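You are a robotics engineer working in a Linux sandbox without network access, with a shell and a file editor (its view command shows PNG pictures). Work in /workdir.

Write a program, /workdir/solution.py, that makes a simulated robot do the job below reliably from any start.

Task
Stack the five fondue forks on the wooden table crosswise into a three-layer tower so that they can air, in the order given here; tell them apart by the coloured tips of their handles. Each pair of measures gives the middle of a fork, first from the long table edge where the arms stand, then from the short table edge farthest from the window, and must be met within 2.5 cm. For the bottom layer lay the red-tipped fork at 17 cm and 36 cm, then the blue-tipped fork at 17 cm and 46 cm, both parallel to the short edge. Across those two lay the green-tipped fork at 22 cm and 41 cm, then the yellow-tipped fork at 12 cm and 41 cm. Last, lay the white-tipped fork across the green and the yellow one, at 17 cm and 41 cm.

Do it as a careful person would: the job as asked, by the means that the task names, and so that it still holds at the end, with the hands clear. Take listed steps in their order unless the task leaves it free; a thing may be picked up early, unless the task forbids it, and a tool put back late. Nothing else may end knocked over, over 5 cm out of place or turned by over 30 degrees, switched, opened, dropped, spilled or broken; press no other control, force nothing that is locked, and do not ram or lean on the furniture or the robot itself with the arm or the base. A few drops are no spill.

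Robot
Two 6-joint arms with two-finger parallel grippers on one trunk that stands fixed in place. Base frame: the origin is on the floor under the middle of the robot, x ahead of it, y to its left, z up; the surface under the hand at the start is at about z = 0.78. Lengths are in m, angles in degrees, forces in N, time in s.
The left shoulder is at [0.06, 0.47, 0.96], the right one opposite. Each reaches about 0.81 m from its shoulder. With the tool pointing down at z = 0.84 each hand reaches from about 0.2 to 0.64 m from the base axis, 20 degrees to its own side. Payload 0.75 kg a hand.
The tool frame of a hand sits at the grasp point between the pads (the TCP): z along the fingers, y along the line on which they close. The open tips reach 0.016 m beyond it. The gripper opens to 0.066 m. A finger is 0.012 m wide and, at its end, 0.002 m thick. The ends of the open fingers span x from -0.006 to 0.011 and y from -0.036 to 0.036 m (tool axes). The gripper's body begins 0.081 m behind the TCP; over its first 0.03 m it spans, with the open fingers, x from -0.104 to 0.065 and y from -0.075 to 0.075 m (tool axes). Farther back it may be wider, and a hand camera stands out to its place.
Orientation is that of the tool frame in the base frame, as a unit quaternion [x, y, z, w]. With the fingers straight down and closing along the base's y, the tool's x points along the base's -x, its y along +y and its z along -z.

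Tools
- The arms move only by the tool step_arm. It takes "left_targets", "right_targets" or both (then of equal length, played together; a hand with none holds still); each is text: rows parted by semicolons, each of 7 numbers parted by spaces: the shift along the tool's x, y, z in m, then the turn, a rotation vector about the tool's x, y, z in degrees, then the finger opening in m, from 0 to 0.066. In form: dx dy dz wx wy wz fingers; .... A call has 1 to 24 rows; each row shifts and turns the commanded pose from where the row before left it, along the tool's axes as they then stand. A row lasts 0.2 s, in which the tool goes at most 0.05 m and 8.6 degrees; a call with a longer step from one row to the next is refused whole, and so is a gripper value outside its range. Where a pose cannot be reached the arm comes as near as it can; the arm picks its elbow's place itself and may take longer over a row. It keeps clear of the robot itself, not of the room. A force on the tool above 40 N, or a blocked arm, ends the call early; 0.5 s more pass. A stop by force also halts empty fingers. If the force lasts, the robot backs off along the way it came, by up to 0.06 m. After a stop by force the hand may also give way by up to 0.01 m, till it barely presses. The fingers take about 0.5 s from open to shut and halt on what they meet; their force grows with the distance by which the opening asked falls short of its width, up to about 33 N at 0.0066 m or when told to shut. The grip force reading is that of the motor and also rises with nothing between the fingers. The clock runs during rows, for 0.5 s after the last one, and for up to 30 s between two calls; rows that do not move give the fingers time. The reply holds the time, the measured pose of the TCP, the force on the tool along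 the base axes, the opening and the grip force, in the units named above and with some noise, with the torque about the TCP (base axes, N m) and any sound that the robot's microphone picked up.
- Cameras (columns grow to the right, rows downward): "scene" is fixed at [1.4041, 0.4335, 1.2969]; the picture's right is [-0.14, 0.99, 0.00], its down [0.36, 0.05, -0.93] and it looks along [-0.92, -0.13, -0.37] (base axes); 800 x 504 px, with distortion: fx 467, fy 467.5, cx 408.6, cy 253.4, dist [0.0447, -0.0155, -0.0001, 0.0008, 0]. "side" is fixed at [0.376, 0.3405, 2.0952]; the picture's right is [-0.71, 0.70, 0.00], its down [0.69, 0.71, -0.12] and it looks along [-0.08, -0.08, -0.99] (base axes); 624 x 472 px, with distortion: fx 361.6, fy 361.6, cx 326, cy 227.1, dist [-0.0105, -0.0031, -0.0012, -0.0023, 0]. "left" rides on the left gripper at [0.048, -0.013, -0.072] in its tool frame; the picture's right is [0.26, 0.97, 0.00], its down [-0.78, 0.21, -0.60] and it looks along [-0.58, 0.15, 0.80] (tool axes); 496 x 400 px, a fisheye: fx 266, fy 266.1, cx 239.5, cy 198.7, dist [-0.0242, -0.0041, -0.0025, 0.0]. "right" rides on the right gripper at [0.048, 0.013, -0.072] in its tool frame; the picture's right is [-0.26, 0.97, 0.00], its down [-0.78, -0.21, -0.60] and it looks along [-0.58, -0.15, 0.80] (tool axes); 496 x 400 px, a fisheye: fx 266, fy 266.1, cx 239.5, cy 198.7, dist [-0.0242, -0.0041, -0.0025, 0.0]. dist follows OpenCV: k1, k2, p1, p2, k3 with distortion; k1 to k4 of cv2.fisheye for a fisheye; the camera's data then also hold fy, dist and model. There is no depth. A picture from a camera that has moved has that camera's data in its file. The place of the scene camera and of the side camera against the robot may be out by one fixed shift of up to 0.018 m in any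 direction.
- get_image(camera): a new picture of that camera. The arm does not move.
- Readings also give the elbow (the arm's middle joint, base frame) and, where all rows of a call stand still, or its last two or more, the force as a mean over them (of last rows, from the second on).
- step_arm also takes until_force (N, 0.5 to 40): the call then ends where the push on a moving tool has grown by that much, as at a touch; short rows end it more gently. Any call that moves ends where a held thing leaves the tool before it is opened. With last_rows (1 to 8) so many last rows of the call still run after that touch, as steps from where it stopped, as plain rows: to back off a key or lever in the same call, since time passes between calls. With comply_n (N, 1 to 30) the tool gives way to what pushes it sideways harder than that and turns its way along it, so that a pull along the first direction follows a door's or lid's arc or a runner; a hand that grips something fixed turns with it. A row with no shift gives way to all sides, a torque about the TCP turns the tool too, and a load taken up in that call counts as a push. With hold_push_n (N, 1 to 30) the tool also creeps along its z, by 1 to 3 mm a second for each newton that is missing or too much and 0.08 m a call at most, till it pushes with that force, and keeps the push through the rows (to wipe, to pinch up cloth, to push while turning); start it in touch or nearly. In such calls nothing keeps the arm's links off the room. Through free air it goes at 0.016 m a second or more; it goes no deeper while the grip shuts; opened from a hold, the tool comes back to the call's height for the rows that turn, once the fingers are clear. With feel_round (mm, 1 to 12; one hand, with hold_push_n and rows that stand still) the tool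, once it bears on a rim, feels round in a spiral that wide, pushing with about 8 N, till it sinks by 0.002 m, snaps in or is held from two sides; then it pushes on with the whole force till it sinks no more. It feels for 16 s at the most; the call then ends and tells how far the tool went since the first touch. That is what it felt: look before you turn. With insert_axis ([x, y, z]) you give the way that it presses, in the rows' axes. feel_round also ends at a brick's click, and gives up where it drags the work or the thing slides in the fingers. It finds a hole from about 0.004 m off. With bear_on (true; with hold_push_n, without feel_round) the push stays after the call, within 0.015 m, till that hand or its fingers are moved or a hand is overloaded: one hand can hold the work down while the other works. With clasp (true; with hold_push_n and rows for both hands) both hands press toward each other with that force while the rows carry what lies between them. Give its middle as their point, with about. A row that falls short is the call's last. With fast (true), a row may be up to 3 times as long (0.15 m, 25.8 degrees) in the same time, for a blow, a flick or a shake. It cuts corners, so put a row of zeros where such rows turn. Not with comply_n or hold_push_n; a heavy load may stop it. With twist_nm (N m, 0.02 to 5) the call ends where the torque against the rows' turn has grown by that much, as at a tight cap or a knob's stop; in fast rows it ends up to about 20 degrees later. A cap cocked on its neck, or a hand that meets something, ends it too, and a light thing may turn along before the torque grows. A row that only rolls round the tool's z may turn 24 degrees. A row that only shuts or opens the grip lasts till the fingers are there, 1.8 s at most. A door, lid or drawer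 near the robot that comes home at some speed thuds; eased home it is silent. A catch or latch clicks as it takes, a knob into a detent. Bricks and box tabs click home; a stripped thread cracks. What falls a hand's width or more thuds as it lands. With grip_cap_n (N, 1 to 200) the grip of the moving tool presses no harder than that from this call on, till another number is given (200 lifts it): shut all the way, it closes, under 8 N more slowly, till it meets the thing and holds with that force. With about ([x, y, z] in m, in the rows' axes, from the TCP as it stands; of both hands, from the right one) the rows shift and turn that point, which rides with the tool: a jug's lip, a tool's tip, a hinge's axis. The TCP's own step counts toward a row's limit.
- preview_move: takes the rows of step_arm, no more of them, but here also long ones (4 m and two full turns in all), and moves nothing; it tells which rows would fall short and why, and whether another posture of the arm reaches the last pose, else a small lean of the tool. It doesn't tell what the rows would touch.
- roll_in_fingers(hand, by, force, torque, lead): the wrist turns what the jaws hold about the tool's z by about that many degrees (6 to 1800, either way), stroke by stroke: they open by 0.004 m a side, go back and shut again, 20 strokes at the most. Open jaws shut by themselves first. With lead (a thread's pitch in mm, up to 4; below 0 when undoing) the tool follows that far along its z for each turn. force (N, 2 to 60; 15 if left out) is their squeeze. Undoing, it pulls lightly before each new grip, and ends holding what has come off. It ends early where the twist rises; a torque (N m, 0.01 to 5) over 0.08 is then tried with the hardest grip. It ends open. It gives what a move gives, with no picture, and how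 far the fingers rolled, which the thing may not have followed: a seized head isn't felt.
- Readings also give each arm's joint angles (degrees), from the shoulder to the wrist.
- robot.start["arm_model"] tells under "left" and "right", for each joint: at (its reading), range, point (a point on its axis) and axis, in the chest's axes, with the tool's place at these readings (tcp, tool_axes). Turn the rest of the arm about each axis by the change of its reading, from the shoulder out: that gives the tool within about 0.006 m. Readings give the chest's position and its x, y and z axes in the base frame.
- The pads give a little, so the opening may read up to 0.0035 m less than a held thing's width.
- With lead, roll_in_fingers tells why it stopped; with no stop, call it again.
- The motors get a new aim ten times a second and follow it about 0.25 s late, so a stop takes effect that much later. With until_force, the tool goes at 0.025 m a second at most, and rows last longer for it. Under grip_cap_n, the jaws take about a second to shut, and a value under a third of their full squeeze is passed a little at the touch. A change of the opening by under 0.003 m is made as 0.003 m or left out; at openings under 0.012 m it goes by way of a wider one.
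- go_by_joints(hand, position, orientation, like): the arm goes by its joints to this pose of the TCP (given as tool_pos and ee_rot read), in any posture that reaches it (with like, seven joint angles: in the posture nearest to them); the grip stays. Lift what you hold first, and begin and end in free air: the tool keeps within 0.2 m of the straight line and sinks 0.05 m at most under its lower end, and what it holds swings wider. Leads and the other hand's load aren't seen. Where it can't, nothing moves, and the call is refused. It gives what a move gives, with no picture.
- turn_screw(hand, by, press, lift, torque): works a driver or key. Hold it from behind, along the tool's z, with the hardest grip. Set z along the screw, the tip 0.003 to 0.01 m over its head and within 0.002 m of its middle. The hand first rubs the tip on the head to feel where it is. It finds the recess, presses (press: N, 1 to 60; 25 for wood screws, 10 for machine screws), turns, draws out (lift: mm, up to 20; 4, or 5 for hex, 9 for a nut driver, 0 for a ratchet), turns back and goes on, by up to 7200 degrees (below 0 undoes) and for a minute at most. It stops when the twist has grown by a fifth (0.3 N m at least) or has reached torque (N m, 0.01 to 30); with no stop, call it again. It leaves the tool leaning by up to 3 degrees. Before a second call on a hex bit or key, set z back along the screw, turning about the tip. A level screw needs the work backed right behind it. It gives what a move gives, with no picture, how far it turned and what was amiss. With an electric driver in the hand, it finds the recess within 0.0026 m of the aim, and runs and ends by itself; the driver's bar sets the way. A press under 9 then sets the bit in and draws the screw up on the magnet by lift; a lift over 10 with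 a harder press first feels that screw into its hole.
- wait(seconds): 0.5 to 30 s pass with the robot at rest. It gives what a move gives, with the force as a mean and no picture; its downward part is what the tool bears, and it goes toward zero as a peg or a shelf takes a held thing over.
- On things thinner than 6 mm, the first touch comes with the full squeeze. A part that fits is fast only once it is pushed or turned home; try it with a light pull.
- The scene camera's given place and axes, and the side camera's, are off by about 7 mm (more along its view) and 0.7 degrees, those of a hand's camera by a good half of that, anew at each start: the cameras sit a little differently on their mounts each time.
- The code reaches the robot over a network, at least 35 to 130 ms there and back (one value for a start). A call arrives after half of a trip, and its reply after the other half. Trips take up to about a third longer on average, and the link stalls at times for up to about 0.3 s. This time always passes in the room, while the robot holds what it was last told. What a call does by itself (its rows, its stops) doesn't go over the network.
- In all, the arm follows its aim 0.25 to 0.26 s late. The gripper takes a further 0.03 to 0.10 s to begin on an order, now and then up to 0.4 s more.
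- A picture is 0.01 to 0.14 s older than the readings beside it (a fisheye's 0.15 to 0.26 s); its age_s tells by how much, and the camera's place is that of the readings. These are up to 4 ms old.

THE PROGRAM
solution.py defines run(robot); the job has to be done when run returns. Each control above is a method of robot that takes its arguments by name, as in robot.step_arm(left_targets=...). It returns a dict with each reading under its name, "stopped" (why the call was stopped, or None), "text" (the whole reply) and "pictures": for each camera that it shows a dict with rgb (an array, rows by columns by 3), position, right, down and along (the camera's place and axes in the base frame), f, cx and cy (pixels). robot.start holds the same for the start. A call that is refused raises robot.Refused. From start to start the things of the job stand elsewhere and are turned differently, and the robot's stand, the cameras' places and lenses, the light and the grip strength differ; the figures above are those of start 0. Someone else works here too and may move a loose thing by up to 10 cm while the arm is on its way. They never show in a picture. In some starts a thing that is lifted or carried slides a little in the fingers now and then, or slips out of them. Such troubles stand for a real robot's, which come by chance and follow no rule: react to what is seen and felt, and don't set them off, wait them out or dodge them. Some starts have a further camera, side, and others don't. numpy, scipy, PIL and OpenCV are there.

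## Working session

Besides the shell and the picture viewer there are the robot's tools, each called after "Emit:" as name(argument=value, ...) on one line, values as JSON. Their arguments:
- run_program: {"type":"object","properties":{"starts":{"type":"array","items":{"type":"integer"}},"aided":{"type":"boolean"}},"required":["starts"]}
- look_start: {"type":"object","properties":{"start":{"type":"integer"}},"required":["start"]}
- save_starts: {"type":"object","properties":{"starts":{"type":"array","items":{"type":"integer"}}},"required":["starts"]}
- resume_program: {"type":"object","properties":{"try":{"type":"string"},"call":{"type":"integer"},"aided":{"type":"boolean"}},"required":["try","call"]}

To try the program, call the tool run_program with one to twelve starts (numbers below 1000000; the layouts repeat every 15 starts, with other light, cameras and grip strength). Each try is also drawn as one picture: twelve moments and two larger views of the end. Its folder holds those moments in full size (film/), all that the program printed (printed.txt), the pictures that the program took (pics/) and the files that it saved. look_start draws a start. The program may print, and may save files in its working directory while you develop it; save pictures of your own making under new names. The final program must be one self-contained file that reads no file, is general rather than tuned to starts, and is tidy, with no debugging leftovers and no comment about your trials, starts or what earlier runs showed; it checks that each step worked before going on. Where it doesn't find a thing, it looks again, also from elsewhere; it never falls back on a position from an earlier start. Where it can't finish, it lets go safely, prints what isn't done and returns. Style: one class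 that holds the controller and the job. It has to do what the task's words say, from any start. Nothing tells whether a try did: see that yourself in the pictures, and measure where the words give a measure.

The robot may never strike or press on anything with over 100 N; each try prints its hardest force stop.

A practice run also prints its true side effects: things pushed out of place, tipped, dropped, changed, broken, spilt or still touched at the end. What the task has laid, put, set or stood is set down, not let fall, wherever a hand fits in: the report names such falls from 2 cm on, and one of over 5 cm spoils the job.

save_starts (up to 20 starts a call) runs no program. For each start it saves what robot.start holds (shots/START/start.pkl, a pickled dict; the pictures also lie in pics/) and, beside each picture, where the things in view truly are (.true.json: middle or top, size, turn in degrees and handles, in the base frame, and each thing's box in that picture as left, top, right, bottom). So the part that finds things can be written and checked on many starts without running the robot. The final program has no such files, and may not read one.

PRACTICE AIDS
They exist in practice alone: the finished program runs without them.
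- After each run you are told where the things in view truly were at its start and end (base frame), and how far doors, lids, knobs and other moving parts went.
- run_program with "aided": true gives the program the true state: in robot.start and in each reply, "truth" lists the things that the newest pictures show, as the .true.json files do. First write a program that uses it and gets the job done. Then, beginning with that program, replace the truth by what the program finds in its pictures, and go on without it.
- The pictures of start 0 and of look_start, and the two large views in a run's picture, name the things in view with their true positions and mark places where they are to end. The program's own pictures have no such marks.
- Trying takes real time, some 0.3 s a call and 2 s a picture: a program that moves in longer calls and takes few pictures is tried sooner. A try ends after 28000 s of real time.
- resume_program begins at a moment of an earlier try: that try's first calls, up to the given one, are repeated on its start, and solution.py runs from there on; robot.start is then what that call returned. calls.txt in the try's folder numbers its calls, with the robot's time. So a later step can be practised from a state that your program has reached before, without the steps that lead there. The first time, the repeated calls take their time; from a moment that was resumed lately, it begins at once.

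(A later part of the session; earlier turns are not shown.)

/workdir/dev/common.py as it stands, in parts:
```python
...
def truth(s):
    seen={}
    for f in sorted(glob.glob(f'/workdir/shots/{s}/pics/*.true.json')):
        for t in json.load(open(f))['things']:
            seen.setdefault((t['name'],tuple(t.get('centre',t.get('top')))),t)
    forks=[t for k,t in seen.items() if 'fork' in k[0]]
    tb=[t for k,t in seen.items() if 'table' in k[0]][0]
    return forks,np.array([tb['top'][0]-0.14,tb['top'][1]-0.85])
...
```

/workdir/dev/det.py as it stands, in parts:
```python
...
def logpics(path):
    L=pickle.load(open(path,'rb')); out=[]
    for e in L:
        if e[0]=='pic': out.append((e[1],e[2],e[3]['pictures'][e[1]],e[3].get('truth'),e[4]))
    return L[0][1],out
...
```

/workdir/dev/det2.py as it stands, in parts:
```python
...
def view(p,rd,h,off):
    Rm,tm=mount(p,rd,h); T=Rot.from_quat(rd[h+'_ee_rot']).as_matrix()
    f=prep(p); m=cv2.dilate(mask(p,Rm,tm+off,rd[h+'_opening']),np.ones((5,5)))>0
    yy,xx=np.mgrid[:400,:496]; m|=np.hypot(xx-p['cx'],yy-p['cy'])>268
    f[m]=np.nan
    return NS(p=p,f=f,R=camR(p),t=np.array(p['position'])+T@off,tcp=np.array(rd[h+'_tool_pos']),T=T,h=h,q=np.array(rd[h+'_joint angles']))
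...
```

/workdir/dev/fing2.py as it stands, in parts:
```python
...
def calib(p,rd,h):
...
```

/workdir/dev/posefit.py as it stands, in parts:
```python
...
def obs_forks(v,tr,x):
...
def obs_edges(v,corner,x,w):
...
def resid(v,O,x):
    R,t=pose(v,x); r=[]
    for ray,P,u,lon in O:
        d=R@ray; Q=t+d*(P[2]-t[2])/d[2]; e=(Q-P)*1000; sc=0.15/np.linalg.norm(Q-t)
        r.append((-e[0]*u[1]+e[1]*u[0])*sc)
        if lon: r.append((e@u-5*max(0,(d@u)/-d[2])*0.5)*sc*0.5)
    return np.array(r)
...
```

```bash
cd /workdir; cat dev/fing.py dev/fing2.py dev/posefit.py; cat dev/aided1.py; cat solution.py
```

```text
from det import *
from scipy.optimize import least_squares, minimize
def mount(p,rd,h):
    R=Rot.from_quat(rd[h+'_ee_rot']).as_matrix()
    return R.T@camR(p), R.T@(np.array(p['position'])-rd[h+'_tool_pos'])
def side(P,s,o): return np.c_[P[:,0],s*(P[:,1]+o/2),P[:,2]]
if __name__=='__main__':
    d=start(0); 
    M={h:mount(d['pictures'][h],d,h) for h in('left','right')}
    obs={('left',-1):dict(A=(161,124),B=(159,150),C=(66,385)),('left',1):dict(A=(339,169),B=(329,189),C=(356,392)),
         ('right',-1):dict(A=(139,156),B=(148,177),C=(115,385)),('right',1):dict(A=(317,111),B=(320,137),C=(415,362))}
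    pts={}
    for k in 'ABC':
        f=lambda x:np.concatenate([proj(d['pictures'][h],side(x[None],s,0.066),*M[h])[0]-o[k] for (h,s),o in obs.items()])
        r=least_squares(lambda x:np.r_[f(x),x[1]*1e5],[0,0,0.01]); pts[k]=r.x; print(k,r.x.round(4),r.fun.round(0))
    G=np.array([pts['C'],pts['B'],pts['A'],[0.018,0.02,-0.025]])
    data=[]
    for s in range(20):
        d=start(s)
        for h in('left','right'):
            p=d['pictures'][h]
            data.append((p,mount(p,d,h),np.log(cv2.GaussianBlur(p['rgb'][...,1].astype(np.float32),(0,0),1.0)+25),d[h+'_opening']))
    def edges(G):
        a=[G[1]+(G[0]-G[1])*k for k in np.linspace(.02,.45,14)]+[G[1]+(G[2]-G[1])*k for k in np.linspace(.2,.8,5)]+[G[2]+(G[3]-G[2])*k for k in np.linspace(.04,.7,14)]
        dr=[G[1]-G[0]]*14+[G[2]-G[1]]*5+[G[3]-G[2]]*14
        return np.array(a),np.array(dr)
    def geo(G,dat,off):
        p,(R,t),g,o=dat; a,dr=edges(G); U=[];N=[]
        for s in(-1,1):
            u=proj(p,side(a,s,o),R,t+off); v=proj(p,side(a+dr*.01,s,o),R,t+off)-u; v/=np.linalg.norm(v,axis=1)[:,None]
            U.append(u);N.append(s*np.c_[v[:,1],-v[:,0]])
        return np.vstack(U),np.vstack(N)
    at=lambda g,u:ndimage.map_coordinates(g,[u[...,1],u[...,0]],order=1,mode='nearest')
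    offs=[]
    for dat in data:
        def sc(off,w=3):
            u,n=geo(G,dat,off); return -np.mean(at(dat[2],u+w*n)-at(dat[2],u-w*n))
        gr=np.arange(-0.009,0.0091,0.003)
        o=min((np.array([a,b,c]) for a in gr for b in gr for c in gr),key=lambda o:sc(o,6))
        offs.append(minimize(lambda x:sc(x/1000),o*1000,method='Powell').x/1000)
    offs=np.array(offs)
    for it,w in enumerate([14,10,6,4,3,3]):
        E=[]
        for dat,off in zip(data,offs):
            u,n=geo(G,dat,off); k=np.arange(-w,w+.1,.25)
            lin=np.exp(dat[2])
            pr=at(lin,u[:,None]+(k[None,:,None]+.7)*n[:,None])-at(lin,u[:,None]+(k[None,:,None]-.7)*n[:,None])
            E.append((u+k[pr.argmax(1)][:,None]*n,n))
        def f(x):
            Gx=x[:12].reshape(4,3)/1000;O=x[12:].reshape(-1,3)/1000; r=[]
            for dat,off,(e,n) in zip(data,O,E): r.append(((geo(Gx,dat,off)[0]-e)*n).sum(1))
            return np.r_[np.concatenate(r),O.mean(0)*1e4,(Gx-G).ravel()*30,Gx[:3,1]*1e5]
        r=least_squares(f,np.r_[G.ravel(),offs.ravel()]*1000,loss='soft_l1',f_scale=0.5,max_nfev=12)
        G=r.x[:12].reshape(4,3)/1000;offs=r.x[12:].reshape(-1,3)/1000
        print(it,G.round(4).tolist(),np.median(abs(r.fun)).round(2),offs.std(0).round(4),abs(offs).max(0).round(4))
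    print((offs*1000).round(1)[:10])
    pickle.dump((G,offs),open('fing.pkl','wb'))
from fing import *
G=np.array([[-0.0065,0,-0.0105],[-0.0016,0,0.0157],[0.0088,0,0.0158],[0.016,0.0212,-0.0255]])
at=lambda g,u:ndimage.map_coordinates(g,[u[...,1],u[...,0]],order=1,mode='nearest')
def calib(p,rd,h):
    R,t=mount(p,rd,h); o=rd[h+'_opening']
    g=np.log(cv2.GaussianBlur(p['rgb'][...,0].astype(np.float32),(0,0),1.0)+25)
    a=np.array([G[1]+(G[0]-G[1])*k for k in np.linspace(.05,1,12)]+[G[1]+(G[2]-G[1])*k for k in np.linspace(.15,.85,8)]+[G[2]+(G[3]-G[2])*k for k in np.linspace(.04,.7,14)])
    dr=np.array([G[1]-G[0]]*12+[G[2]-G[1]]*8+[G[3]-G[2]]*14)
    P=np.vstack([side(a,s,o) for s in(-1,1)]);Q=np.vstack([side(a+dr*.01,s,o) for s in(-1,1)])
    v=proj(p,Q,R,t)-proj(p,P,R,t); v/=np.linalg.norm(v,axis=1)[:,None]
    n=np.c_[v[:,1],-v[:,0]]*np.repeat([-1,1],len(a))[:,None]
    lin=np.exp(g)
    def sc(offs,w,im):
        u=proj(p,(P[None]-offs[:,None]).reshape(-1,3),R,t).reshape(len(offs),-1,2)
        return np.mean(at(im,u+w*n)-at(im,u-w*n),1)
    best=np.zeros(3)
    for step,k,w,im in[(0.0015,12,3,g),(0.0005,5,1.5,lin),(0.0002,4,1,lin)]:
        gr=np.arange(-k,k+1)*step; O=best+np.stack(np.meshgrid(gr,gr,gr),-1).reshape(-1,3)
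        s=sc(O,w,im);best=O[s.argmax()]
    return best,sc(best[None],3,g)[0]
BL=np.array([[-0.0016,0,0.0157],[0.0088,0,0.0158],[0.0088,0.002,0.0158],[0.0195,0.030,-0.042],[-0.0165,0,-0.064],[0.017,0,-0.03],[0.0,0.05,-0.075],[-0.0165,0,-0.075]])
BU=np.array([[0.0163+0.0112*np.cos(a),y,-0.05+0.0112*np.sin(a)] for a in np.radians(range(0,360,30)) for y in(0,0.026)]+[[-0.007,0.048,-0.06],[-0.01,0,-0.07],[-0.01,0.048,-0.07]])
def mask(p,R,t,o):
    m=np.zeros(p['rgb'].shape[:2],np.uint8)
    for s in(-1,1):
        for H in(BL,BU):
            u=proj(p,side(H,s,o),R,t); cv2.fillConvexPoly(m,cv2.convexHull(u.round().astype(np.int32)),1)
    return m
if __name__=='__main__':
    _,offs=pickle.load(open('fing.pkl','rb'))
    for s in range(20):
        d=start(s)
        for i,h in enumerate(('left','right')):
            o,q=calib(d['pictures'][h],d,h); print((o*1000).round(1),((o-offs[2*s+i])*1000).round(1),round(q,2),end=' | ')
        print()
    ims=[]
    for s in(0,3):
      st,P=logpics(f'../runs/003_start{s}/log.pkl')
      for h in('left','right'):
        off,_=calib(st['pictures'][h],st,h)
        L=[(st['pictures'][h],st)]+[(p,rd) for hh,tag,p,tr,rd in P if hh==h and tag in('blue hover','blue lift','green hover','green lift')]
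        for p,rd in L:
            R,t=mount(p,rd,h); m=mask(p,R,t+off,rd[h+'_opening'])
            im=(np.clip((p['rgb']/255.)**0.6,0,1)*255).astype(np.uint8); cv2.drawContours(im,cv2.findContours(m,cv2.RETR_LIST,cv2.CHAIN_APPROX_NONE)[0],-1,(255,0,255),1); ims.append(im[80:])
    cv2.imwrite('../v/o.png',np.vstack([np.hstack(ims[i:i+3]) for i in range(0,9,3)])[...,::-1])
from det2 import *
import sys
def pose(v,x):
    E=Rot.from_rotvec(np.radians(x[:3])).as_matrix(); return E@v.R, v.tcp+x[3:6]/1000+E@(v.t-v.tcp)
def obs_forks(v,tr,x):
    R,t=pose(v,x); v.f=view(v.p,v.rd,v.h,v.off).f if v.f is None else v.f
    O=[]
    F=[k for k in tr if 'fork' in k['name']]
    for d in det(v,R=R,t=t):
        if d.score<0.17 or d.s1-d.s0<0.04 or d.s1-d.s0>0.105 or d.w>0.015: continue
        best=None
        for k in F:
            a=np.radians(k['yaw']);u=np.array([np.cos(a),np.sin(a),0]);c=np.array(k['centre'])
            if abs(u@d.u)<0.95: continue
            e=np.linalg.norm((c-0.07*u-d.c)[:2]*(1-0.6*abs(u[:2])))
            if best is None or e<best[0]: best=(e,c,u,k)
        if best is None or best[0]>0.022 or best[1][2]>0.786: continue
        e,c,u,k=best
        ends=[(d.a,d.cut0),(d.b,d.cut1)]
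        if u@d.u<0: ends=ends[::-1]
        L=d.s1-d.s0
        for (P,cut),s in zip(ends,(-0.108,-0.032)):
            ray=(P-t)@R; ray/=np.linalg.norm(ray)
            O.append((ray,c+s*u,u,(not cut) and s>-0.05))
    return O
def obs_edges(v,corner,x,w):
    R,t=pose(v,x); O=[]
    im=cv2.GaussianBlur(v.f[...,2]-2*v.f[...,1],(0,0),0.7)
    for u,n,rng in[(np.array([0,1.,0]),np.array([1.,0,0]),np.arange(0.01,1.1,0.012)),(np.array([1.,0,0]),np.array([0,1.,0]),np.arange(0.01,0.38,0.012))]:
        k=np.arange(-w,w,0.0005)
        P=np.r_[corner,0.78]+rng[:,None,None]*u+k[None,:,None]*n
        pr=sample(v.p,im,P,R,t); g=pr[:,8:]-pr[:,:-8]
        for i in range(len(rng)):
            if not np.isfinite(pr[i]).all() or np.linalg.norm((P[i,0]-t)[:2])>2.2*(t[2]-.78): continue
            j=g[i].argmax()
            if g[i,j]<0.4: continue
            ray=(P[i,j+4]-t)@R
            O.append((ray/np.linalg.norm(ray),np.r_[corner,0.78],u,False))
    return O
def resid(v,O,x):
    R,t=pose(v,x); r=[]
    for ray,P,u,lon in O:
        d=R@ray; Q=t+d*(P[2]-t[2])/d[2]; e=(Q-P)*1000; sc=0.15/np.linalg.norm(Q-t)
        r.append((-e[0]*u[1]+e[1]*u[0])*sc)
        if lon: r.append((e@u-5*max(0,(d@u)/-d[2])*0.5)*sc*0.5)
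    return np.array(r)
if __name__=='__main__':
  for s in(0,3,9):
    st,P=logpics(f'../runs/003_start{s}/log.pkl'); _,corner=truth(s)
    for h in('left','right'):
        off=calib(st['pictures'][h],st,h)[0]; V=[]
        for hh,tag,p,tr,rd in [(h,'start',st['pictures'][h],st['truth'],st)]+P:
            if hh!=h or tag.split()[-1] not in('hover','up','start','end','low'): continue
            v=view(p,rd,h,off);v.tag=tag;v.tr=tr;V.append(v)
        x=np.zeros(6)
        for w in(0.035,0.02,0.01):
            for v in V: v.O=obs_forks(v,v.tr,x); v.ne=len(v.O); v.O+=obs_edges(v,corner,x,w)
            r=least_squares(lambda x:np.r_[np.concatenate([resid(v,v.O,x) for v in V]),x[3:]/5],x,loss='soft_l1'); x=r.x
        print('start',s,h,'const E',x.round(1),'med res',np.median(abs(r.fun)).round(2))
        for v in V:
            r0=resid(v,v.O,x)
            if len(r0)<6: continue
            r=least_squares(lambda y:np.r_[resid(v,v.O,y),(y-x)/[4,4,4,5,5,5]*0.5],x,loss='soft_l1')
            print('   %-13s'%v.tag,v.tcp.round(2),v.ne,len(v.O)-v.ne,r.x.round(1),np.median(abs(r0)).round(1),np.median(abs(r.fun)).round(1))
import numpy as np, pickle
from scipy.spatial.transform import Rotation as Rot
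DOWN=Rot.from_quat([0,1,0,0])
SH={'left':np.array([0.06,0.47,0.96]),'right':np.array([0.06,-0.47,0.96])}
PAD=np.array([0.002,0,0.011])
def ori(yaw,pitch=0,roll=0):
    return Rot.from_euler('ZXY',[yaw,roll,-pitch],degrees=True)*DOWN
class X:
    def __init__(s,robot):
        s.r=robot; s.last=robot.start; s.log=[]
        s.cmd={h:(np.array(robot.start[h+'_tool_pos']),Rot.from_quat(robot.start[h+'_ee_rot'])) for h in('left','right')}
        s.op={'left':0.066,'right':0.066}
        s.log.append(('start',robot.start))
    def pose(s,h): return np.array(s.last[h+'_tool_pos']),Rot.from_quat(s.last[h+'_ee_rot'])
    def send(s,h,p,R=None,op=None,step=0.03,tag='',still=0,**kw):
        p0,R0=s.cmd[h]; R=R0 if R is None else R; p=np.array(p,float)
        if op is not None: s.op[h]=op
        rv=(R0.inv()*R).as_rotvec()
        n=min(22,max(1,int(np.ceil(max(np.linalg.norm(p-p0)/step,np.degrees(np.linalg.norm(rv))/8)))))
        rows=[]
        for i in range(n):
            Ri=R0*Rot.from_rotvec(rv*i/n)
            rows.append(' '.join('%.5f'%v for v in [*Ri.inv().apply((p-p0)/n),*np.degrees(rv/n),s.op[h]]))
        rows+=['0 0 0 0 0 0 %.4f'%s.op[h]]*still
        r=s.r.step_arm(**{h+'_targets':';'.join(rows)},**kw)
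        s.cmd[h]=(p,R); s.last=r
        s.log.append(('move',h,tag,p,R.as_quat(),{k:v for k,v in r.items() if k!='pictures'}))
        q,Q=s.pose(h)
        extra=[l for l in r['text'].split('\n') if not l.startswith(('left','right','chest','time_s'))]
        print(h[0],tag,'t',r['time_s'],'pos',q,'err',((q-p)*1000).round(1),np.degrees((Q*R.inv()).as_rotvec()).round(1),'F',r[h+'_ft_force'],'op',r[h+'_opening'],r['stopped'],extra)
        return r
    def move(s,h,g,R,tag='',n=2,**kw):
        p=np.array(g)-R.apply(PAD)
        s.send(h,p,R,tag=tag,**kw)
        for i in range(n):
            q,Q=s.pose(h)
            if np.linalg.norm(p-q)<0.002: break
            s.send(h,s.cmd[h][0]+p-q,R,tag=tag+'+')
    def pad(s,h):
        q,Q=s.pose(h); return q+Q.apply(PAD)
    def pic(s,h,tag):
        r=s.r.get_image(camera=h); s.log.append(('pic',h,tag,r,{k:v for k,v in s.last.items() if k!='pictures'}))
        s.truth=[t for t in r['truth'] if 'fork' in t['name']]
        print('  pic',tag,s.pad(h).round(4),[(t['centre'],t['yaw'],t['tilt']) for t in s.truth])
        return r
    def reach(s,h,g,R): return np.linalg.norm(np.array(g)-R.apply(PAD+[0,0,0.2])-SH[h])
    def lean(s,h,g,yaw):
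        best=None
        for pitch in range(0,21,2):
            for roll in range(-22,23,2):
                if s.reach(h,g,ori(yaw,pitch,roll))<0.58:
                    c=pitch**2*1.5+roll**2
                    if best is None or c<best[0]: best=(c,pitch,roll)
        return best
    def near(s,xy):
        t=min(s.truth,key=lambda t:np.linalg.norm(np.array(t['centre'][:2])-xy)); return np.array(t['centre']),t['yaw']
    def lower(s,h,z):
        for k in range(8):
            a=s.pad(h)[2]
            d=min(0.02,max(0.003,a-z))
            s.send(h,s.cmd[h][0]-[0,0,d],tag='lower',step=0.005)
            b=s.pad(h)[2]
            if b<z+0.006 and a-b<0.4*d and k>0: break
    def carry(s,h,xy,yaw,goal,gyaw,gz,name):
        GR=0.045
        U=lambda a:np.array([np.cos(np.radians(a)),np.sin(np.radians(a)),0])
        G=np.array([*goal,gz])-GR*U(gyaw)
        _,pitch,roll=s.lean(h,G,gyaw)
        print('=====',name,h,pitch,roll)
        R=ori(yaw,pitch)
        g=np.array([*xy,0.785])-GR*U(yaw)
        s.move(h,g+[0,0,0.10]-0.02*U(yaw),R,op=0.024,tag='hover',n=0); s.pic(h,name+' hover')
        c,_=s.near(xy); g=c-GR*U(yaw); g[2]=0.785
        s.move(h,g+[0,0,0.025],R,tag='low'); s.pic(h,name+' low')
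        s.lower(h,0.785); s.pic(h,name+' down')
        s.send(h,s.cmd[h][0]+[0,0,0.008],tag='ease')
        s.send(h,s.cmd[h][0],op=0,tag='close'); s.pic(h,name+' closed')
        s.move(h,g+[0,0,0.045],R,tag='lift',n=0); s.pic(h,name+' lift')
        R=ori(gyaw,pitch,roll)
        s.move(h,[G[0],G[1],0.83],R,tag='carry',n=0)
        s.move(h,G+[0,0,0.015],R,tag='over'); s.pic(h,name+' over')
        s.lower(h,gz); s.pic(h,name+' set')
        s.send(h,s.cmd[h][0]+[0,0,0.006],tag='ease')
        s.send(h,s.cmd[h][0],op=0.02,tag='open'); s.pic(h,name+' open')
        s.move(h,G+[0,0,0.10]-0.02*U(gyaw),R,tag='up',n=0); s.pic(h,name+' up')
def run(robot):
    x=X(robot)
    try: job(x,robot)
    finally: pickle.dump(x.log,open('log.pkl','wb'))
def job(x,robot):
    T=robot.start['truth']
    tb=[t for t in T if 'table' in t['name']][0]; c=np.array(tb['top'][:2])-[0.14,0.85]
    F=[t for t in T if 'fork' in t['name']]
    r,b,w=sorted([t['centre'][:2] for t in F if t['yaw']==0],key=lambda p:p[1])
    g,y=sorted([t['centre'][:2] for t in F if t['yaw']!=0])
    home={'left':[0.33,0.25,0.95],'right':[0.35,-0.3,0.95]}
    x.move('right',home['right'],DOWN,n=0)
    for name,xy,yaw,goal,z in [('red',r,0,(.17,.36),.785),('blue',b,0,(.17,.46),.785),('green',g,90,(.22,.41),.7915),('yellow',y,90,(.12,.41),.795),('white',w,0,(.17,.41),.80)]:
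        goal=c+goal; h='left' if yaw==0 else 'right'
        if name=='red':
            mid=np.array([c[0]+0.13,0.0])
            x.carry(h,xy,yaw,mid,0,0.785,name+'1'); x.move(h,home[h],DOWN,n=0); h='right'; xy=mid
        x.carry(h,xy,yaw,goal,yaw,z,name)
        if name!='green': x.move(h,home[h],DOWN,n=0)
    robot.wait(seconds=5); x.pic('left','end')
import numpy as np, pickle
from scipy.spatial.transform import Rotation as Rot
DOWN=Rot.from_quat([0,1,0,0])
SH={'left':np.array([0.06,0.47,0.96]),'right':np.array([0.06,-0.47,0.96])}
PAD=np.array([0.002,0,0.011])
def ori(yaw,pitch=0,roll=0):
    return Rot.from_euler('ZXY',[yaw,roll,-pitch],degrees=True)*DOWN
class X:
    def __init__(s,robot):
        s.r=robot; s.last=robot.start; s.log=[]
        s.cmd={h:(np.array(robot.start[h+'_tool_pos']),Rot.from_quat(robot.start[h+'_ee_rot'])) for h in('left','right')}
        s.op={'left':0.066,'right':0.066}
        s.log.append(('start',robot.start))
    def pose(s,h): return np.array(s.last[h+'_tool_pos']),Rot.from_quat(s.last[h+'_ee_rot'])
    def send(s,h,p,R=None,op=None,step=0.03,tag='',still=0,**kw):
        p0,R0=s.cmd[h]; R=R0 if R is None else R; p=np.array(p,float)
        if op is not None: s.op[h]=op
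        rv=(R0.inv()*R).as_rotvec()
        n=min(22,max(1,int(np.ceil(max(np.linalg.norm(p-p0)/step,np.degrees(np.linalg.norm(rv))/8)))))
        rows=[]
        for i in range(n):
            Ri=R0*Rot.from_rotvec(rv*i/n)
            rows.append(' '.join('%.5f'%v for v in [*Ri.inv().apply((p-p0)/n),*np.degrees(rv/n),s.op[h]]))
        rows+=['0 0 0 0 0 0 %.4f'%s.op[h]]*still
        r=s.r.step_arm(**{h+'_targets':';'.join(rows)},**kw)
        s.cmd[h]=(p,R); s.last=r
        s.log.append(('move',h,tag,p,R.as_quat(),{k:v for k,v in r.items() if k!='pictures'}))
        q,Q=s.pose(h)
        extra=[l for l in r['text'].split('\n') if not l.startswith(('left','right','chest','time_s'))]
        if 0: print(h[0],tag,'t',r['time_s'],'pos',q,'err',((q-p)*1000).round(1),np.degrees((Q*R.inv()).as_rotvec()).round(1),'F',r[h+'_ft_force'],'op',r[h+'_opening'],r['stopped'],extra)
        return r
    def move(s,h,g,R,tag='',n=2,**kw):
        p=np.array(g)-R.apply(PAD)
        s.send(h,p,R,tag=tag,**kw)
        for i in range(n):
            q,Q=s.pose(h)
            if np.linalg.norm(p-q)<0.002: break
            s.send(h,s.cmd[h][0]+p-q,R,tag=tag+'+')
    def pad(s,h):
        q,Q=s.pose(h); return q+Q.apply(PAD)
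    def pic(s,h,tag):
        r=s.r.get_image(camera=h); s.log.append(('pic',h,tag,r,{k:v for k,v in s.last.items() if k!='pictures'}))
        s.truth=[t for t in r['truth'] if 'fork' in t['name']]
        if 0: print('  pic',tag,s.pad(h).round(4),[(t['centre'],t['yaw'],t['tilt']) for t in s.truth])
        return r
    def reach(s,h,g,R): return np.linalg.norm(np.array(g)-R.apply(PAD+[0,0,0.2])-SH[h])
    def lean(s,h,g,yaw):
        best=None
        for pitch in range(0,21,2):
            for roll in range(-22,23,2):
                if s.reach(h,g,ori(yaw,pitch,roll))<0.58:
                    c=pitch**2*1.5+roll**2
                    if best is None or c<best[0]: best=(c,pitch,roll)
        return best
    def near(s,xy):
        t=min(s.truth,key=lambda t:np.linalg.norm(np.array(t['centre'][:2])-xy)); return np.array(t['centre']),t['yaw']
    def lower(s,h,z):
        for k in range(8):
            a=s.pad(h)[2]
            d=min(0.02,max(0.003,a-z))
            s.send(h,s.cmd[h][0]-[0,0,d],tag='lower',step=0.005)
            b=s.pad(h)[2]
            if b<z+0.006 and a-b<0.4*d and k>0: break
    def carry(s,h,xy,yaw,goal,gyaw,gz,name):
        GR=0.045
        U=lambda a:np.array([np.cos(np.radians(a)),np.sin(np.radians(a)),0])
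        G=np.array([*goal,gz])-GR*U(gyaw)
        _,pitch,roll=s.lean(h,G,gyaw)
        print('=====',name,h,pitch,roll)
        R=ori(yaw,pitch)
        g=np.array([*xy,0.785])-GR*U(yaw)
        s.move(h,g+[0,0,0.10]-0.02*U(yaw),R,op=0.024,tag='hover',n=0); s.pic(h,name+' hover')
        c,_=s.near(xy); g=c-GR*U(yaw); g[2]=0.785
        s.move(h,g+[0,0,0.025],R,tag='low'); s.pic(h,name+' low')
        s.lower(h,0.785); s.pic(h,name+' down')
        s.send(h,s.cmd[h][0]+[0,0,0.008],tag='ease')
        s.send(h,s.cmd[h][0],op=0,tag='close'); s.pic(h,name+' closed')
        s.move(h,g+[0,0,0.045],R,tag='lift',n=0); s.pic(h,name+' lift')
        R=ori(gyaw,pitch,roll)
        s.move(h,[G[0],G[1],0.83],R,tag='carry',n=0)
        s.move(h,G+[0,0,0.015],R,tag='over'); s.pic(h,name+' over')
        s.lower(h,gz); s.pic(h,name+' set')
        s.send(h,s.cmd[h][0]+[0,0,0.006],tag='ease')
        s.send(h,s.cmd[h][0],op=0.02,tag='open'); s.pic(h,name+' open')
        s.move(h,G+[0,0,0.10]-0.02*U(gyaw),R,tag='up',n=0); s.pic(h,name+' up')
def run(robot):
    x=X(robot)
    try: job(x,robot)
    finally: pickle.dump(x.log,open('log.pkl','wb'))

def job(x,robot):
    T=robot.start['truth']
    tb=[t for t in T if 'table' in t['name']][0]; c=np.array(tb['top'][:2])-[0.14,0.85]
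    def prev(h,g,R):
        p0,R0=x.cmd[h]; p=np.array(g)-R.apply(PAD)
        row=[*R0.inv().apply(p-p0),*np.degrees((R0.inv()*R).as_rotvec()),0.024]
        r=robot.preview_move(**{h+'_targets':' '.join('%.4f'%v for v in row)})
        return r
    if c[0]<0.22:
        x.move('left',[0.33,0.3,0.82],DOWN,n=0)
        for gx,pt in [(.29,0),(.28,0),(.27,0),(.26,0),(.25,0),(.245,-10),(.245,-15),(.235,-15),(.235,-20),(.22,-25)]:
            r=prev('left',[gx,0.3,0.785],ori(0,pt)); print(gx,pt,r['text'][:230])
        print(r.keys())
        for y in(-.02,-.04,-.06): print(y,prev('left',[.35,y,0.785],ori(0,0))['text'][:200])
        x.move('left',[0.33,0.3,0.9],DOWN,n=0)
    for h,sites in (('left',[(0.33,0.22,0),(0.33,0.05,0),(0.36,0.2,-60),(0.36,0.15,60)]),('right',[(0.33,c[1]+0.06,0),(0.42,c[1]+0.04,90),(0.36,c[1]+0.15,90),(0.34,-0.03,0),(0.34,-0.05,90)])):
        for k,(a,b,yaw) in enumerate(sites):
            for z in (1.0,0.91,0.83):
                x.move(h,[a,b,z],ori(yaw),n=0,op=0.066,still=2); x.pic(h,'site%d %.2f'%(k,z))
            x.move(h,[a,b,0.95],ori(yaw),n=0)
        x.move(h,[0.33,0.3 if h=='left' else -0.3,0.97],DOWN,n=0)
```

View /workdir/start0/pics/000_scene.png

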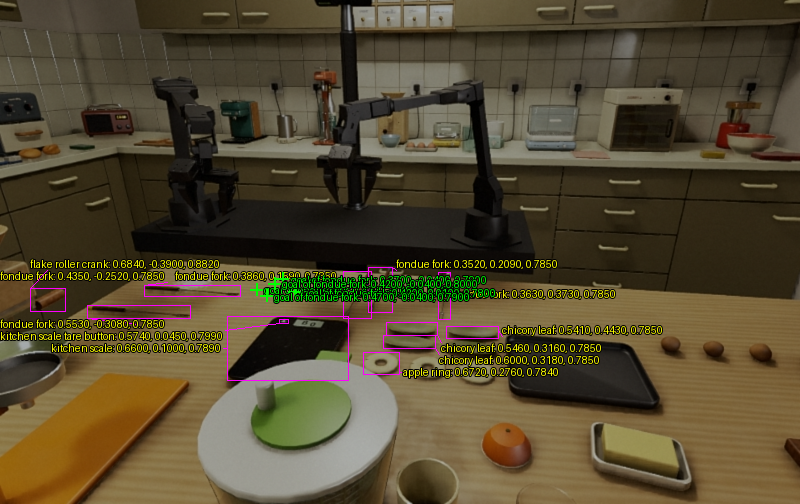

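```bash
cd /workdir/dev; cat > a6.py <<'EOF'
from det2 import *
import sys
s=int(sys.argv[1]); hand=sys.argv[2]
st,P=logpics(f'../runs/004_start{s}/log.pkl')
ims=[]
for h,tag,p,tr,rd in P:
    if h!=hand: continue
    im=p['rgb'].copy(); cv2.putText(im,tag,(5,20),0,0.6,(255,255,0),2); ims.append(cv2.resize(im,None,fx=0.7,fy=0.7,interpolation=cv2.INTER_AREA))
n=len(ims)//3
cv2.imwrite('../v/o.png',np.hstack([np.vstack(ims[3*i:3*i+3]) for i in range(n)])[...,::-1])
EOF
python a6.py 0 right; cp ../v/o.png ../v/o1.png; python a6.py 0 left
```

```text
(no output)
```

View /workdir/v/o1.png

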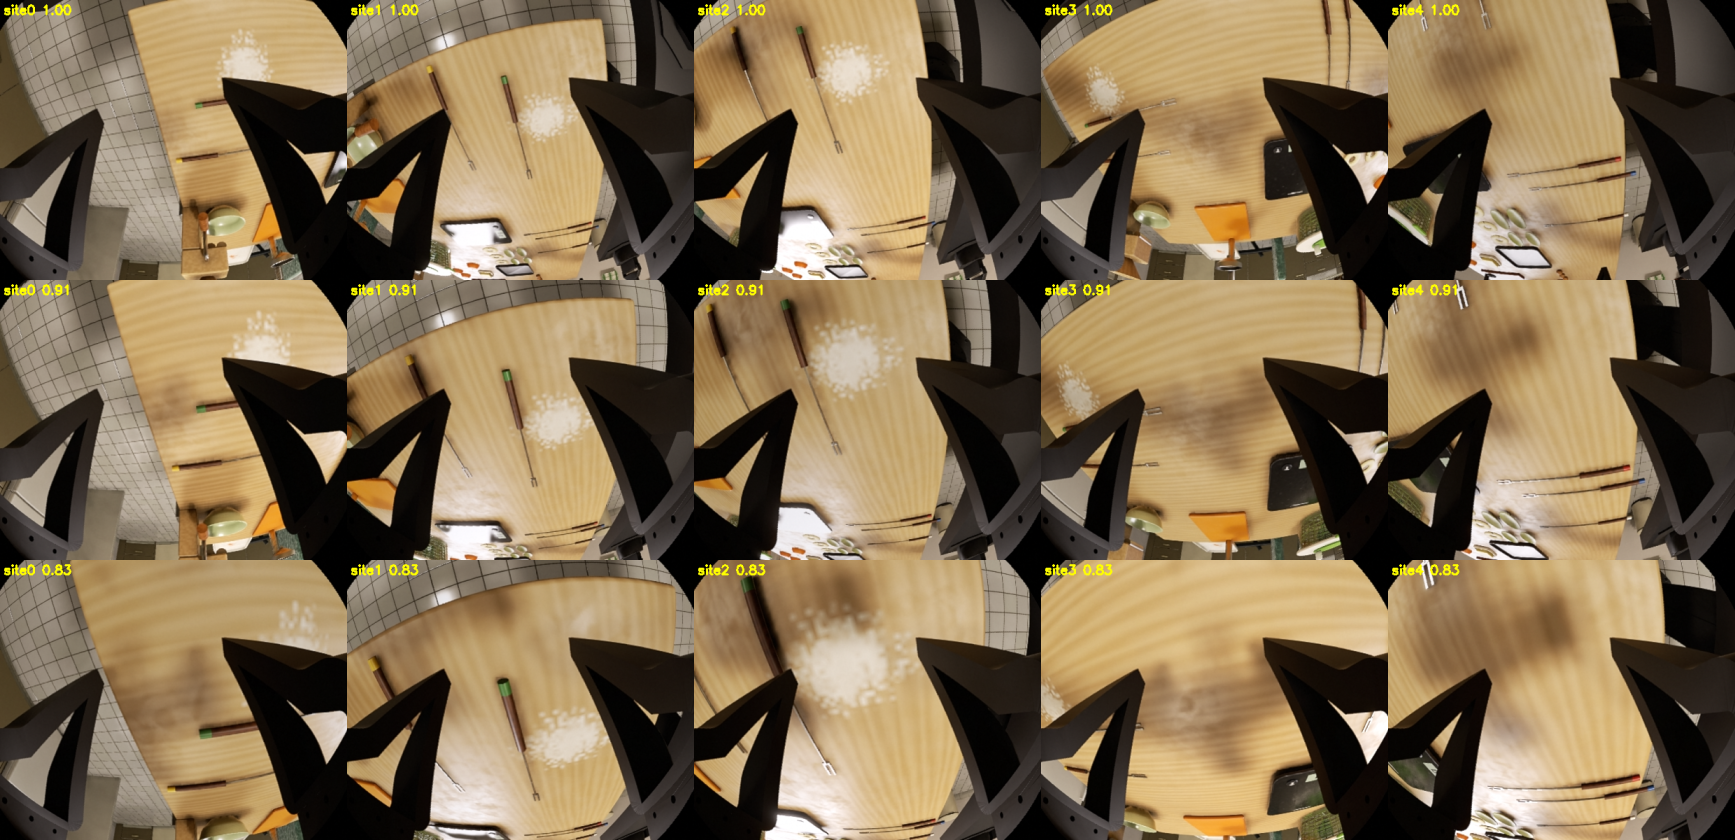

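View /workdir/v/o.png

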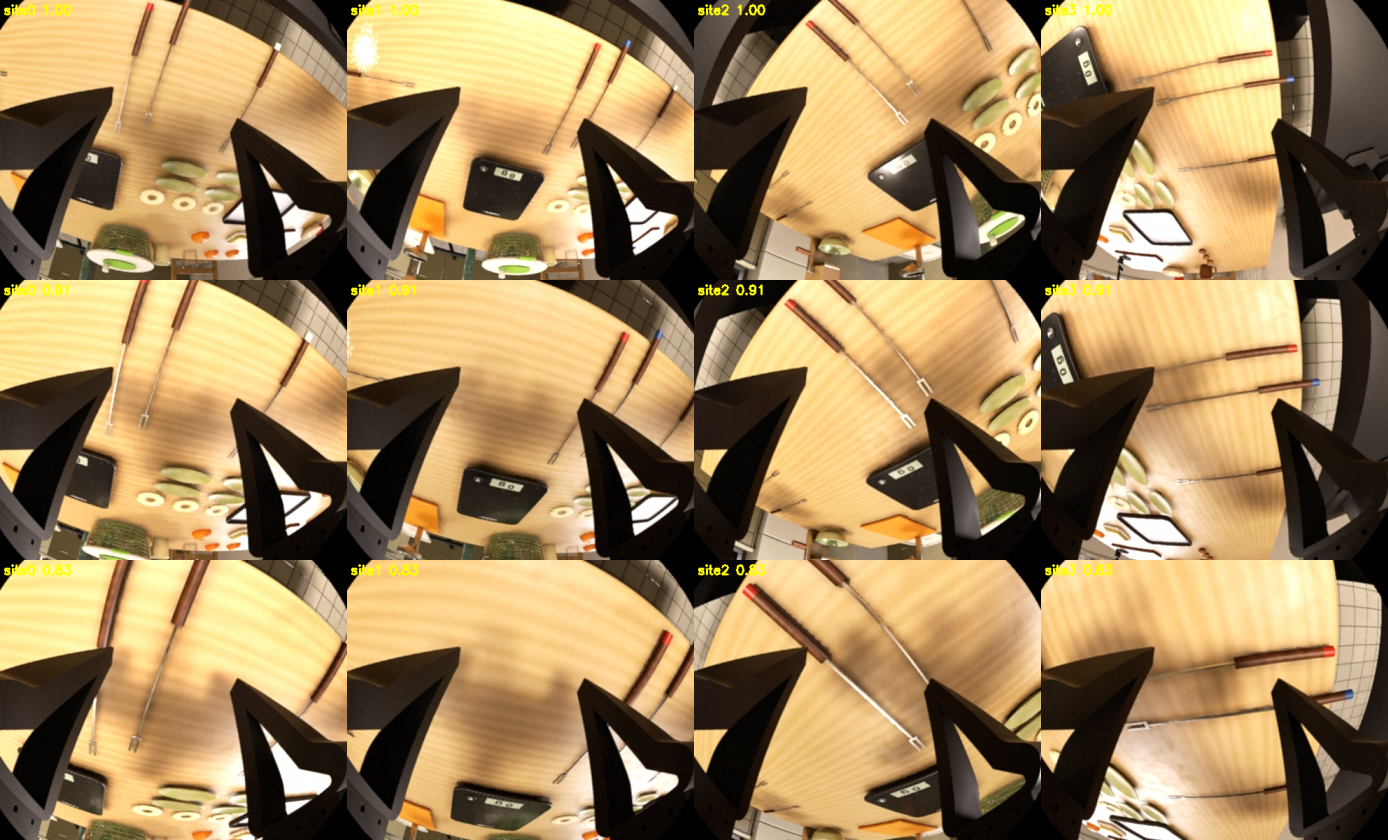

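```bash
cd /workdir/dev; cat a5.py | head -40; cat > a7.py <<'EOF'
from posefit import *
out=[]
for s in(0,3,5,6):
    st,P=logpics(f'../runs/004_start{s}/log.pkl'); F,corner=truth(s)
    for h in('left','right'):
        off=calib(st['pictures'][h],st,h)[0]; V=[]
        for hh,tag,p,tr,rd in P:
            if hh!=h: continue
            v=view(p,rd,h,off);v.tag=tag;v.tr=tr;V.append(v)
        x0=np.zeros(6)
        for k in range(0,len(V),3):
            W=V[k:k+3]; x=x0.copy()
            for w in(0.035,0.02,0.01):
                for v in W: v.O=obs_forks(v,v.tr,x); v.ne=len(v.O); v.O+=obs_edges(v,corner,x,w)
                r=least_squares(lambda x:np.r_[np.concatenate([resid(v,v.O,x) for v in W]),x[3:]/3,x[:3]/20],x,loss='soft_l1'); x=r.x
            print(s,h[0],W[0].tag,W[0].tcp[:2].round(2),'q',W[1].q.round(0)[[0,1,3,4,5,6]],[(v.ne,len(v.O)-v.ne) for v in W],x.round(1),'tool',(W[1].T.T@x[:3]).round(1),np.median(abs(r.fun)).round(2))
            x0=x*[0,0,1,0,0,0]
        for v in V: v.f=None
        out.append((s,h,V,st['arm_model']))
pickle.dump(out,open('sites.pkl','wb'))
EOF
time python a7.py
```

```text
from posefit import *
def fk(m,q):
    R=np.eye(3);t=np.zeros(3);ax=[];pt=[]
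    for a,p,d in zip(np.array(m['axis']),np.array(m['point']),np.radians(np.array(q)-m['at'])):
        ax.append(R@a);pt.append(R@p+t)
        Q=Rot.from_rotvec(a*d).as_matrix(); t=t+R@(p-Q@p);R=R@Q
    tcp=R@m['tcp']+t
    J=np.array([np.r_[np.cross(a,tcp-p),a] for a,p in zip(ax,pt)]).T
    return tcp,J[:,[0,1,3,4,5,6]]
if __name__=='__main__':
  for s in(0,3,9):
    L=pickle.load(open(f'../runs/003_start{s}/log.pkl','rb')); st=L[0][1]
    for e in L:
        if e[0]=='pic' and e[2].split()[-1] in('closed','over'):
            h,rd=e[1],e[4]
            if rd[h+'_opening']<0.005: continue
            R=Rot.from_quat(rd[h+'_ee_rot']);pad=rd[h+'_tool_pos']+R.apply([0.002,0,0.011])
            k=min([k for k in e[3]['truth'] if 'fork' in k['name']],key=lambda k:np.linalg.norm(k['centre']+R.apply([0.045,0,0])-pad))
            a=np.radians(k['yaw']);u=np.array([np.cos(a),np.sin(a),0]);d=k['centre']-pad
            x=-R.apply([1,0,0])
            print(s,h[0],'%-14s'%e[2],'along %.1f lat %.1f z %.1f'%(d@u*1000,(-d[0]*u[1]+d[1]*u[0])*1000,d[2]*1000),'dyaw %.1f'%(k['yaw']-np.degrees(np.arctan2(x[1],x[0]))),'tilt',k['tilt'],k['foot_top_z'],'padz %.4f'%pad[2],end='\n' if 'over' in e[2] else ' | ')
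    for h in('left','right'):
        prev=np.array(st[h+'_joint angles']);A=[]
        for e in L:
            if e[0]=='move' and e[1]==h:
                rd=e[5];q=np.array(rd[h+'_joint angles']);_,J=fk(st['arm_model'][h],q)
                err=np.r_[e[3]-rd[h+'_tool_pos'],(Rot.from_quat(e[4])*Rot.from_quat(rd[h+'_ee_rot']).inv()).as_rotvec()]
                if np.linalg.norm(err[:3])<0.04 and e[2] not in('lower','ease','close','open'): A.append(np.r_[np.degrees(np.linalg.solve(J,err)),(q-prev)[[0,1,3,4,5,6]]])
                prev=q
        A=np.array(A)
        for j in range(6):
            f=lambda m:'%5.2f±%.2f(%d)'%(np.median(A[m,j]),A[m,j].std(),m.sum()) if m.any() else '-'
            print('   ',h,j,'+:',f(A[:,6+j]>0.5),' -:',f(A[:,6+j]<-0.5),end=' |' if j%2==0 else '\n')
0 l site0 1.00 [0.33 0.22] q [ 42.   7. 107.   0.  65.  42.] [(6, 18), (6, 17), (6, 8)] [-2.1 -0.   3.7 -2.9 -4.2  3.7] tool [ 2.1 -0.  -3.7] 0.22
0 l site1 1.00 [0.33 0.05] q [57. 31. 70.  0. 78. 57.] [(8, 26), (6, 22), (4, 8)] [-2.   0.4  3.1 -4.9 -3.4  2.1] tool [ 2.   0.3 -3.1] 0.22
0 l site2 1.00 [0.36 0.2 ] q [ 42.  13.  99.   0.  68. -18.] [(6, 18), (4, 14), (2, 10)] [-2.5  0.8  2.9  2.3 -0.9  5.5] tool [ 1.9 -1.7 -3. ] 0.23
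0 l site3 1.00 [0.36 0.15] q [ 47.  19.  90.   0.  70. 106.] [(8, 16), (6, 13), (2, 9)] [-2.6  0.4  3.5 -2.  -4.5  4.2] tool [ 1.   2.4 -3.5] 0.19
0 r site0 1.00 [ 0.33 -0.39] q [ 16.  -8. 126.   0.  61.  16.] [(2, 23), (2, 14), (0, 9)] [-3.5  1.4  2.4 -0.7 -4.4  0.3] tool [ 3.5  1.4 -2.4] 0.16
0 r site1 1.00 [ 0.42 -0.41] q [ 10.   6. 108.   1.  65. -80.] [(4, 39), (4, 33), (2, 20)] [-3.2  1.9  2.6  0.5 -2.8  2.2] tool [-1.9  3.2 -2.6] 0.38
0 r site2 1.00 [ 0.36 -0.3 ] q [ 30.   3. 113.   0.  64. -60.] [(4, 14), (4, 11), (2, 6)] [-2.9  0.4  2.4  0.4 -1.7  2.9] tool [-0.5  2.9 -2.5] 0.29
0 r site3 1.00 [ 0.34 -0.03] q [57. 37. 61. -0. 82. 57.] [(4, 14), (0, 10), (0, 0)] [-4.3 -0.   1.6  6.5 -0.3 -1.5] tool [ 4.3 -0.  -1.6] 0.19
0 r site4 1.00 [ 0.34 -0.05] q [ 57.  33.  69.  -0.  79. -33.] [(2, 17), (2, 11), (0, 5)] [ 2.4 -2.4  0.2 -1.3  0.8 -0.7] tool [ 2.4 -2.4 -0.2] 0.16
3 l site0 1.00 [0.33 0.22] q [ 43.   7. 107.   0.  65.  43.] [(6, 27), (6, 24), (6, 12)] [ 0.2  0.1  4.1 -0.6 -1.5  3.7] tool [-0.2  0.  -4.1] 0.19
3 l site1 1.00 [0.33 0.05] q [57. 31. 70.  0. 78. 57.] [(8, 34), (6, 25), (6, 13)] [ 0.1 -0.1  3.8 -2.5 -1.7  2.2] tool [-0.2 -0.2 -3.8] 0.2
3 l site2 1.00 [0.36 0.2 ] q [ 42.  13.  99.   0.  67. -18.] [(4, 21), (4, 17), (4, 11)] [-0.   0.1  3.4 -1.4 -0.2  4.7] tool [ 0.   0.  -3.4] 0.17
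3 l site3 1.00 [0.36 0.15] q [ 46.  19.  90.   0.  70. 106.] [(10, 20), (8, 16), (2, 12)] [-0.1  0.6  3.8  2.  -1.3  6.5] tool [-0.5  0.4 -3.8] 0.24
3 r site0 1.00 [ 0.33 -0.44] q [  6. -10. 127.   0.  62.   6.] [(4, 22), (4, 22), (4, 9)] [ 5.7 -0.9 -6.9 -3.9 -4.7  1.9] tool [-5.6 -0.9  7. ] 0.32
3 r site1 1.00 [ 0.42 -0.46] q [  2.   6. 109.   1.  64. -89.] [(4, 32), (4, 19), (2, 12)] [ 5.6  0.2 -7.9 -0.6 -2.8  1.5] tool [-0.1 -5.6  7.9] 0.28
3 r site2 1.00 [ 0.36 -0.35] q [ 22.  -1. 117.   0.  63. -68.] [(4, 17), (4, 9), (2, 8)] [ 3.   0.7 -6.3 -4.2  3.7  1.1] tool [-0.7 -3.   6.3] 0.32
3 r site3 1.00 [ 0.34 -0.03] q [58. 35. 63. -0. 81. 57.] [(4, 27), (2, 20), (0, 9)] [ 2.2  1.2 -6.2 -5.7 -0.3  1. ] tool [-2.1  1.1  6.3] 0.3
3 r site4 1.00 [ 0.34 -0.05] q [ 56.  33.  69.  -0.  79. -34.] [(4, 40), (4, 20), (2, 7)] [ 1.8  3.3 -5.7 -0.5 -1.   3.5] tool [-3.3 -1.8  5.7] 0.41
5 l site0 1.00 [0.33 0.22] q [ 42.   7. 108.   0.  65.  42.] [(6, 17), (6, 14), (4, 0)] [-1.8 -0.3 -2.5  1.9 -2.3  3.2] tool [ 1.8 -0.2  2.5] 0.23
5 l site1 1.00 [0.33 0.05] q [57. 31. 70.  0. 78. 57.] [(4, 21), (4, 11), (0, 2)] [-1.9 -0.7 -3.5 -2.9 -1.7  1.3] tool [ 1.9 -0.7  3.5] 0.22
5 l site2 1.00 [0.36 0.2 ] q [ 42.  13.  99.   0.  68. -18.] [(0, 15), (0, 11), (0, 8)] [-1.7 -0.3 -3.9 -1.6 -0.   1.7] tool [ 0.6 -1.6  3.9] 0.14
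5 l site3 1.00 [0.36 0.15] q [ 46.  19.  90.   0.  70. 106.] [(4, 17), (2, 15), (0, 12)] [-1.5 -1.  -2.9 -1.2 -1.   2.1] tool [1.6 0.8 2.9] 0.08
5 r site0 1.00 [ 0.33 -0.34] q [ 25.  -5. 122.   0.  62.  25.] [(4, 10), (4, 10), (4, 9)] [-3.3 -2.5  3.1 -1.   1.5  0.9] tool [ 3.3 -2.4 -3.2] 0.5
5 r site1 1.00 [ 0.42 -0.36] q [ 17.   8. 106.   1.  65. -73.] [(4, 31), (4, 20), (4, 7)] [-3.9 -1.9  1.5 -1.   4.2  2.6] tool [ 1.8  3.9 -1.6] 0.38
5 r site2 1.00 [ 0.36 -0.25] q [ 36.   7. 107.   0.  65. -54.] [(2, 13), (0, 9), (0, 6)] [-0.2 -3.3  0.3 -2.3  0.   4.3] tool [ 3.3  0.2 -0.3] 0.14
5 r site3 1.00 [ 0.34 -0.03] q [57. 36. 62.  0. 82. 57.] [(4, 16), (4, 11), (0, 0)] [-0.5 -1.4  0.9  4.5  2.6  1.6] tool [ 0.5 -1.4 -1. ] 0.32
5 r site4 1.00 [ 0.34 -0.05] q [ 57.  33.  68.   0.  79. -34.] [(2, 30), (0, 15), (0, 8)] [-0.5 -4.   0.2 -4.2 -1.6  0. ] tool [ 4.   0.5 -0.2] 0.21
6 l site0 1.00 [0.33 0.22] q [ 43.   6. 108.   0.  65.  42.] [(6, 10), (2, 0), (0, 0)] [-0.9 -1.5 -1.  -1.9  0.3  0.8] tool [ 0.9 -1.5  1. ] 0.45
6 l site1 1.00 [0.33 0.05] q [57. 31. 70.  0. 78. 57.] [(6, 9), (4, 0), (2, 0)] [-0.   1.5  1.4  3.  -0.2  1.1] tool [ 0.   1.5 -1.5] 0.1
6 l site2 1.00 [0.36 0.2 ] q [ 42.  13.  98.   0.  67. -18.] [(2, 17), (2, 13), (0, 0)] [ 2.5  1.4  7.8 -0.2 -0.4  7.2] tool [-0.2  2.9 -7.8] 1.26
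6 l site3 1.00 [0.36 0.16] q [ 46.  18.  90.   0.  70. 106.] [(4, 18), (4, 16), (4, 8)] [-0.2 -2.   1.3  2.1  1.1  3.2] tool [ 1.8 -0.8 -1.3] 0.26
6 r site0 1.00 [ 0.33 -0.39] q [ 16.  -8. 126.   0.  62.  16.] [(4, 21), (4, 17), (2, 9)] [ 2.3  0.3 -3.5 -0.9 -2.2  4. ] tool [-2.2  0.3  3.6] 0.21
6 r site1 1.00 [ 0.42 -0.41] q [ 10.   6. 108.   0.  65. -81.] [(0, 34), (2, 26), (2, 10)] [ 2.3 -2.7 -3.6 -7.  -3.4 -0. ] tool [ 2.7 -2.3  3.6] 0.23
6 r site2 1.00 [ 0.36 -0.3 ] q [ 30.   3. 113.   0.  64. -60.] [(2, 12), (4, 11), (4, 2)] [ 6.2 -0.7  0.2 -2.3 -6.5 -8.9] tool [ 0.7 -6.2 -0.2] 2.16
6 r site3 1.00 [ 0.34 -0.03] q [57. 36. 62. -0. 82. 57.] [(2, 11), (2, 0), (0, 0)] [ 1.3  0.9 -2.3 -0.1  0.6  0.3] tool [-1.3  0.9  2.3] 0.12
6 r site4 1.00 [ 0.34 -0.05] q [ 57.  33.  68.  -0.  80. -33.] [(4, 12), (2, 10), (0, 6)] [ 0.5  1.6 -2.9 -0.7 -0.8  0.3] tool [-1.6 -0.5  2.9] 0.24
real	2m40.338s
user	2m52.724s
sys	0m7.014s
```

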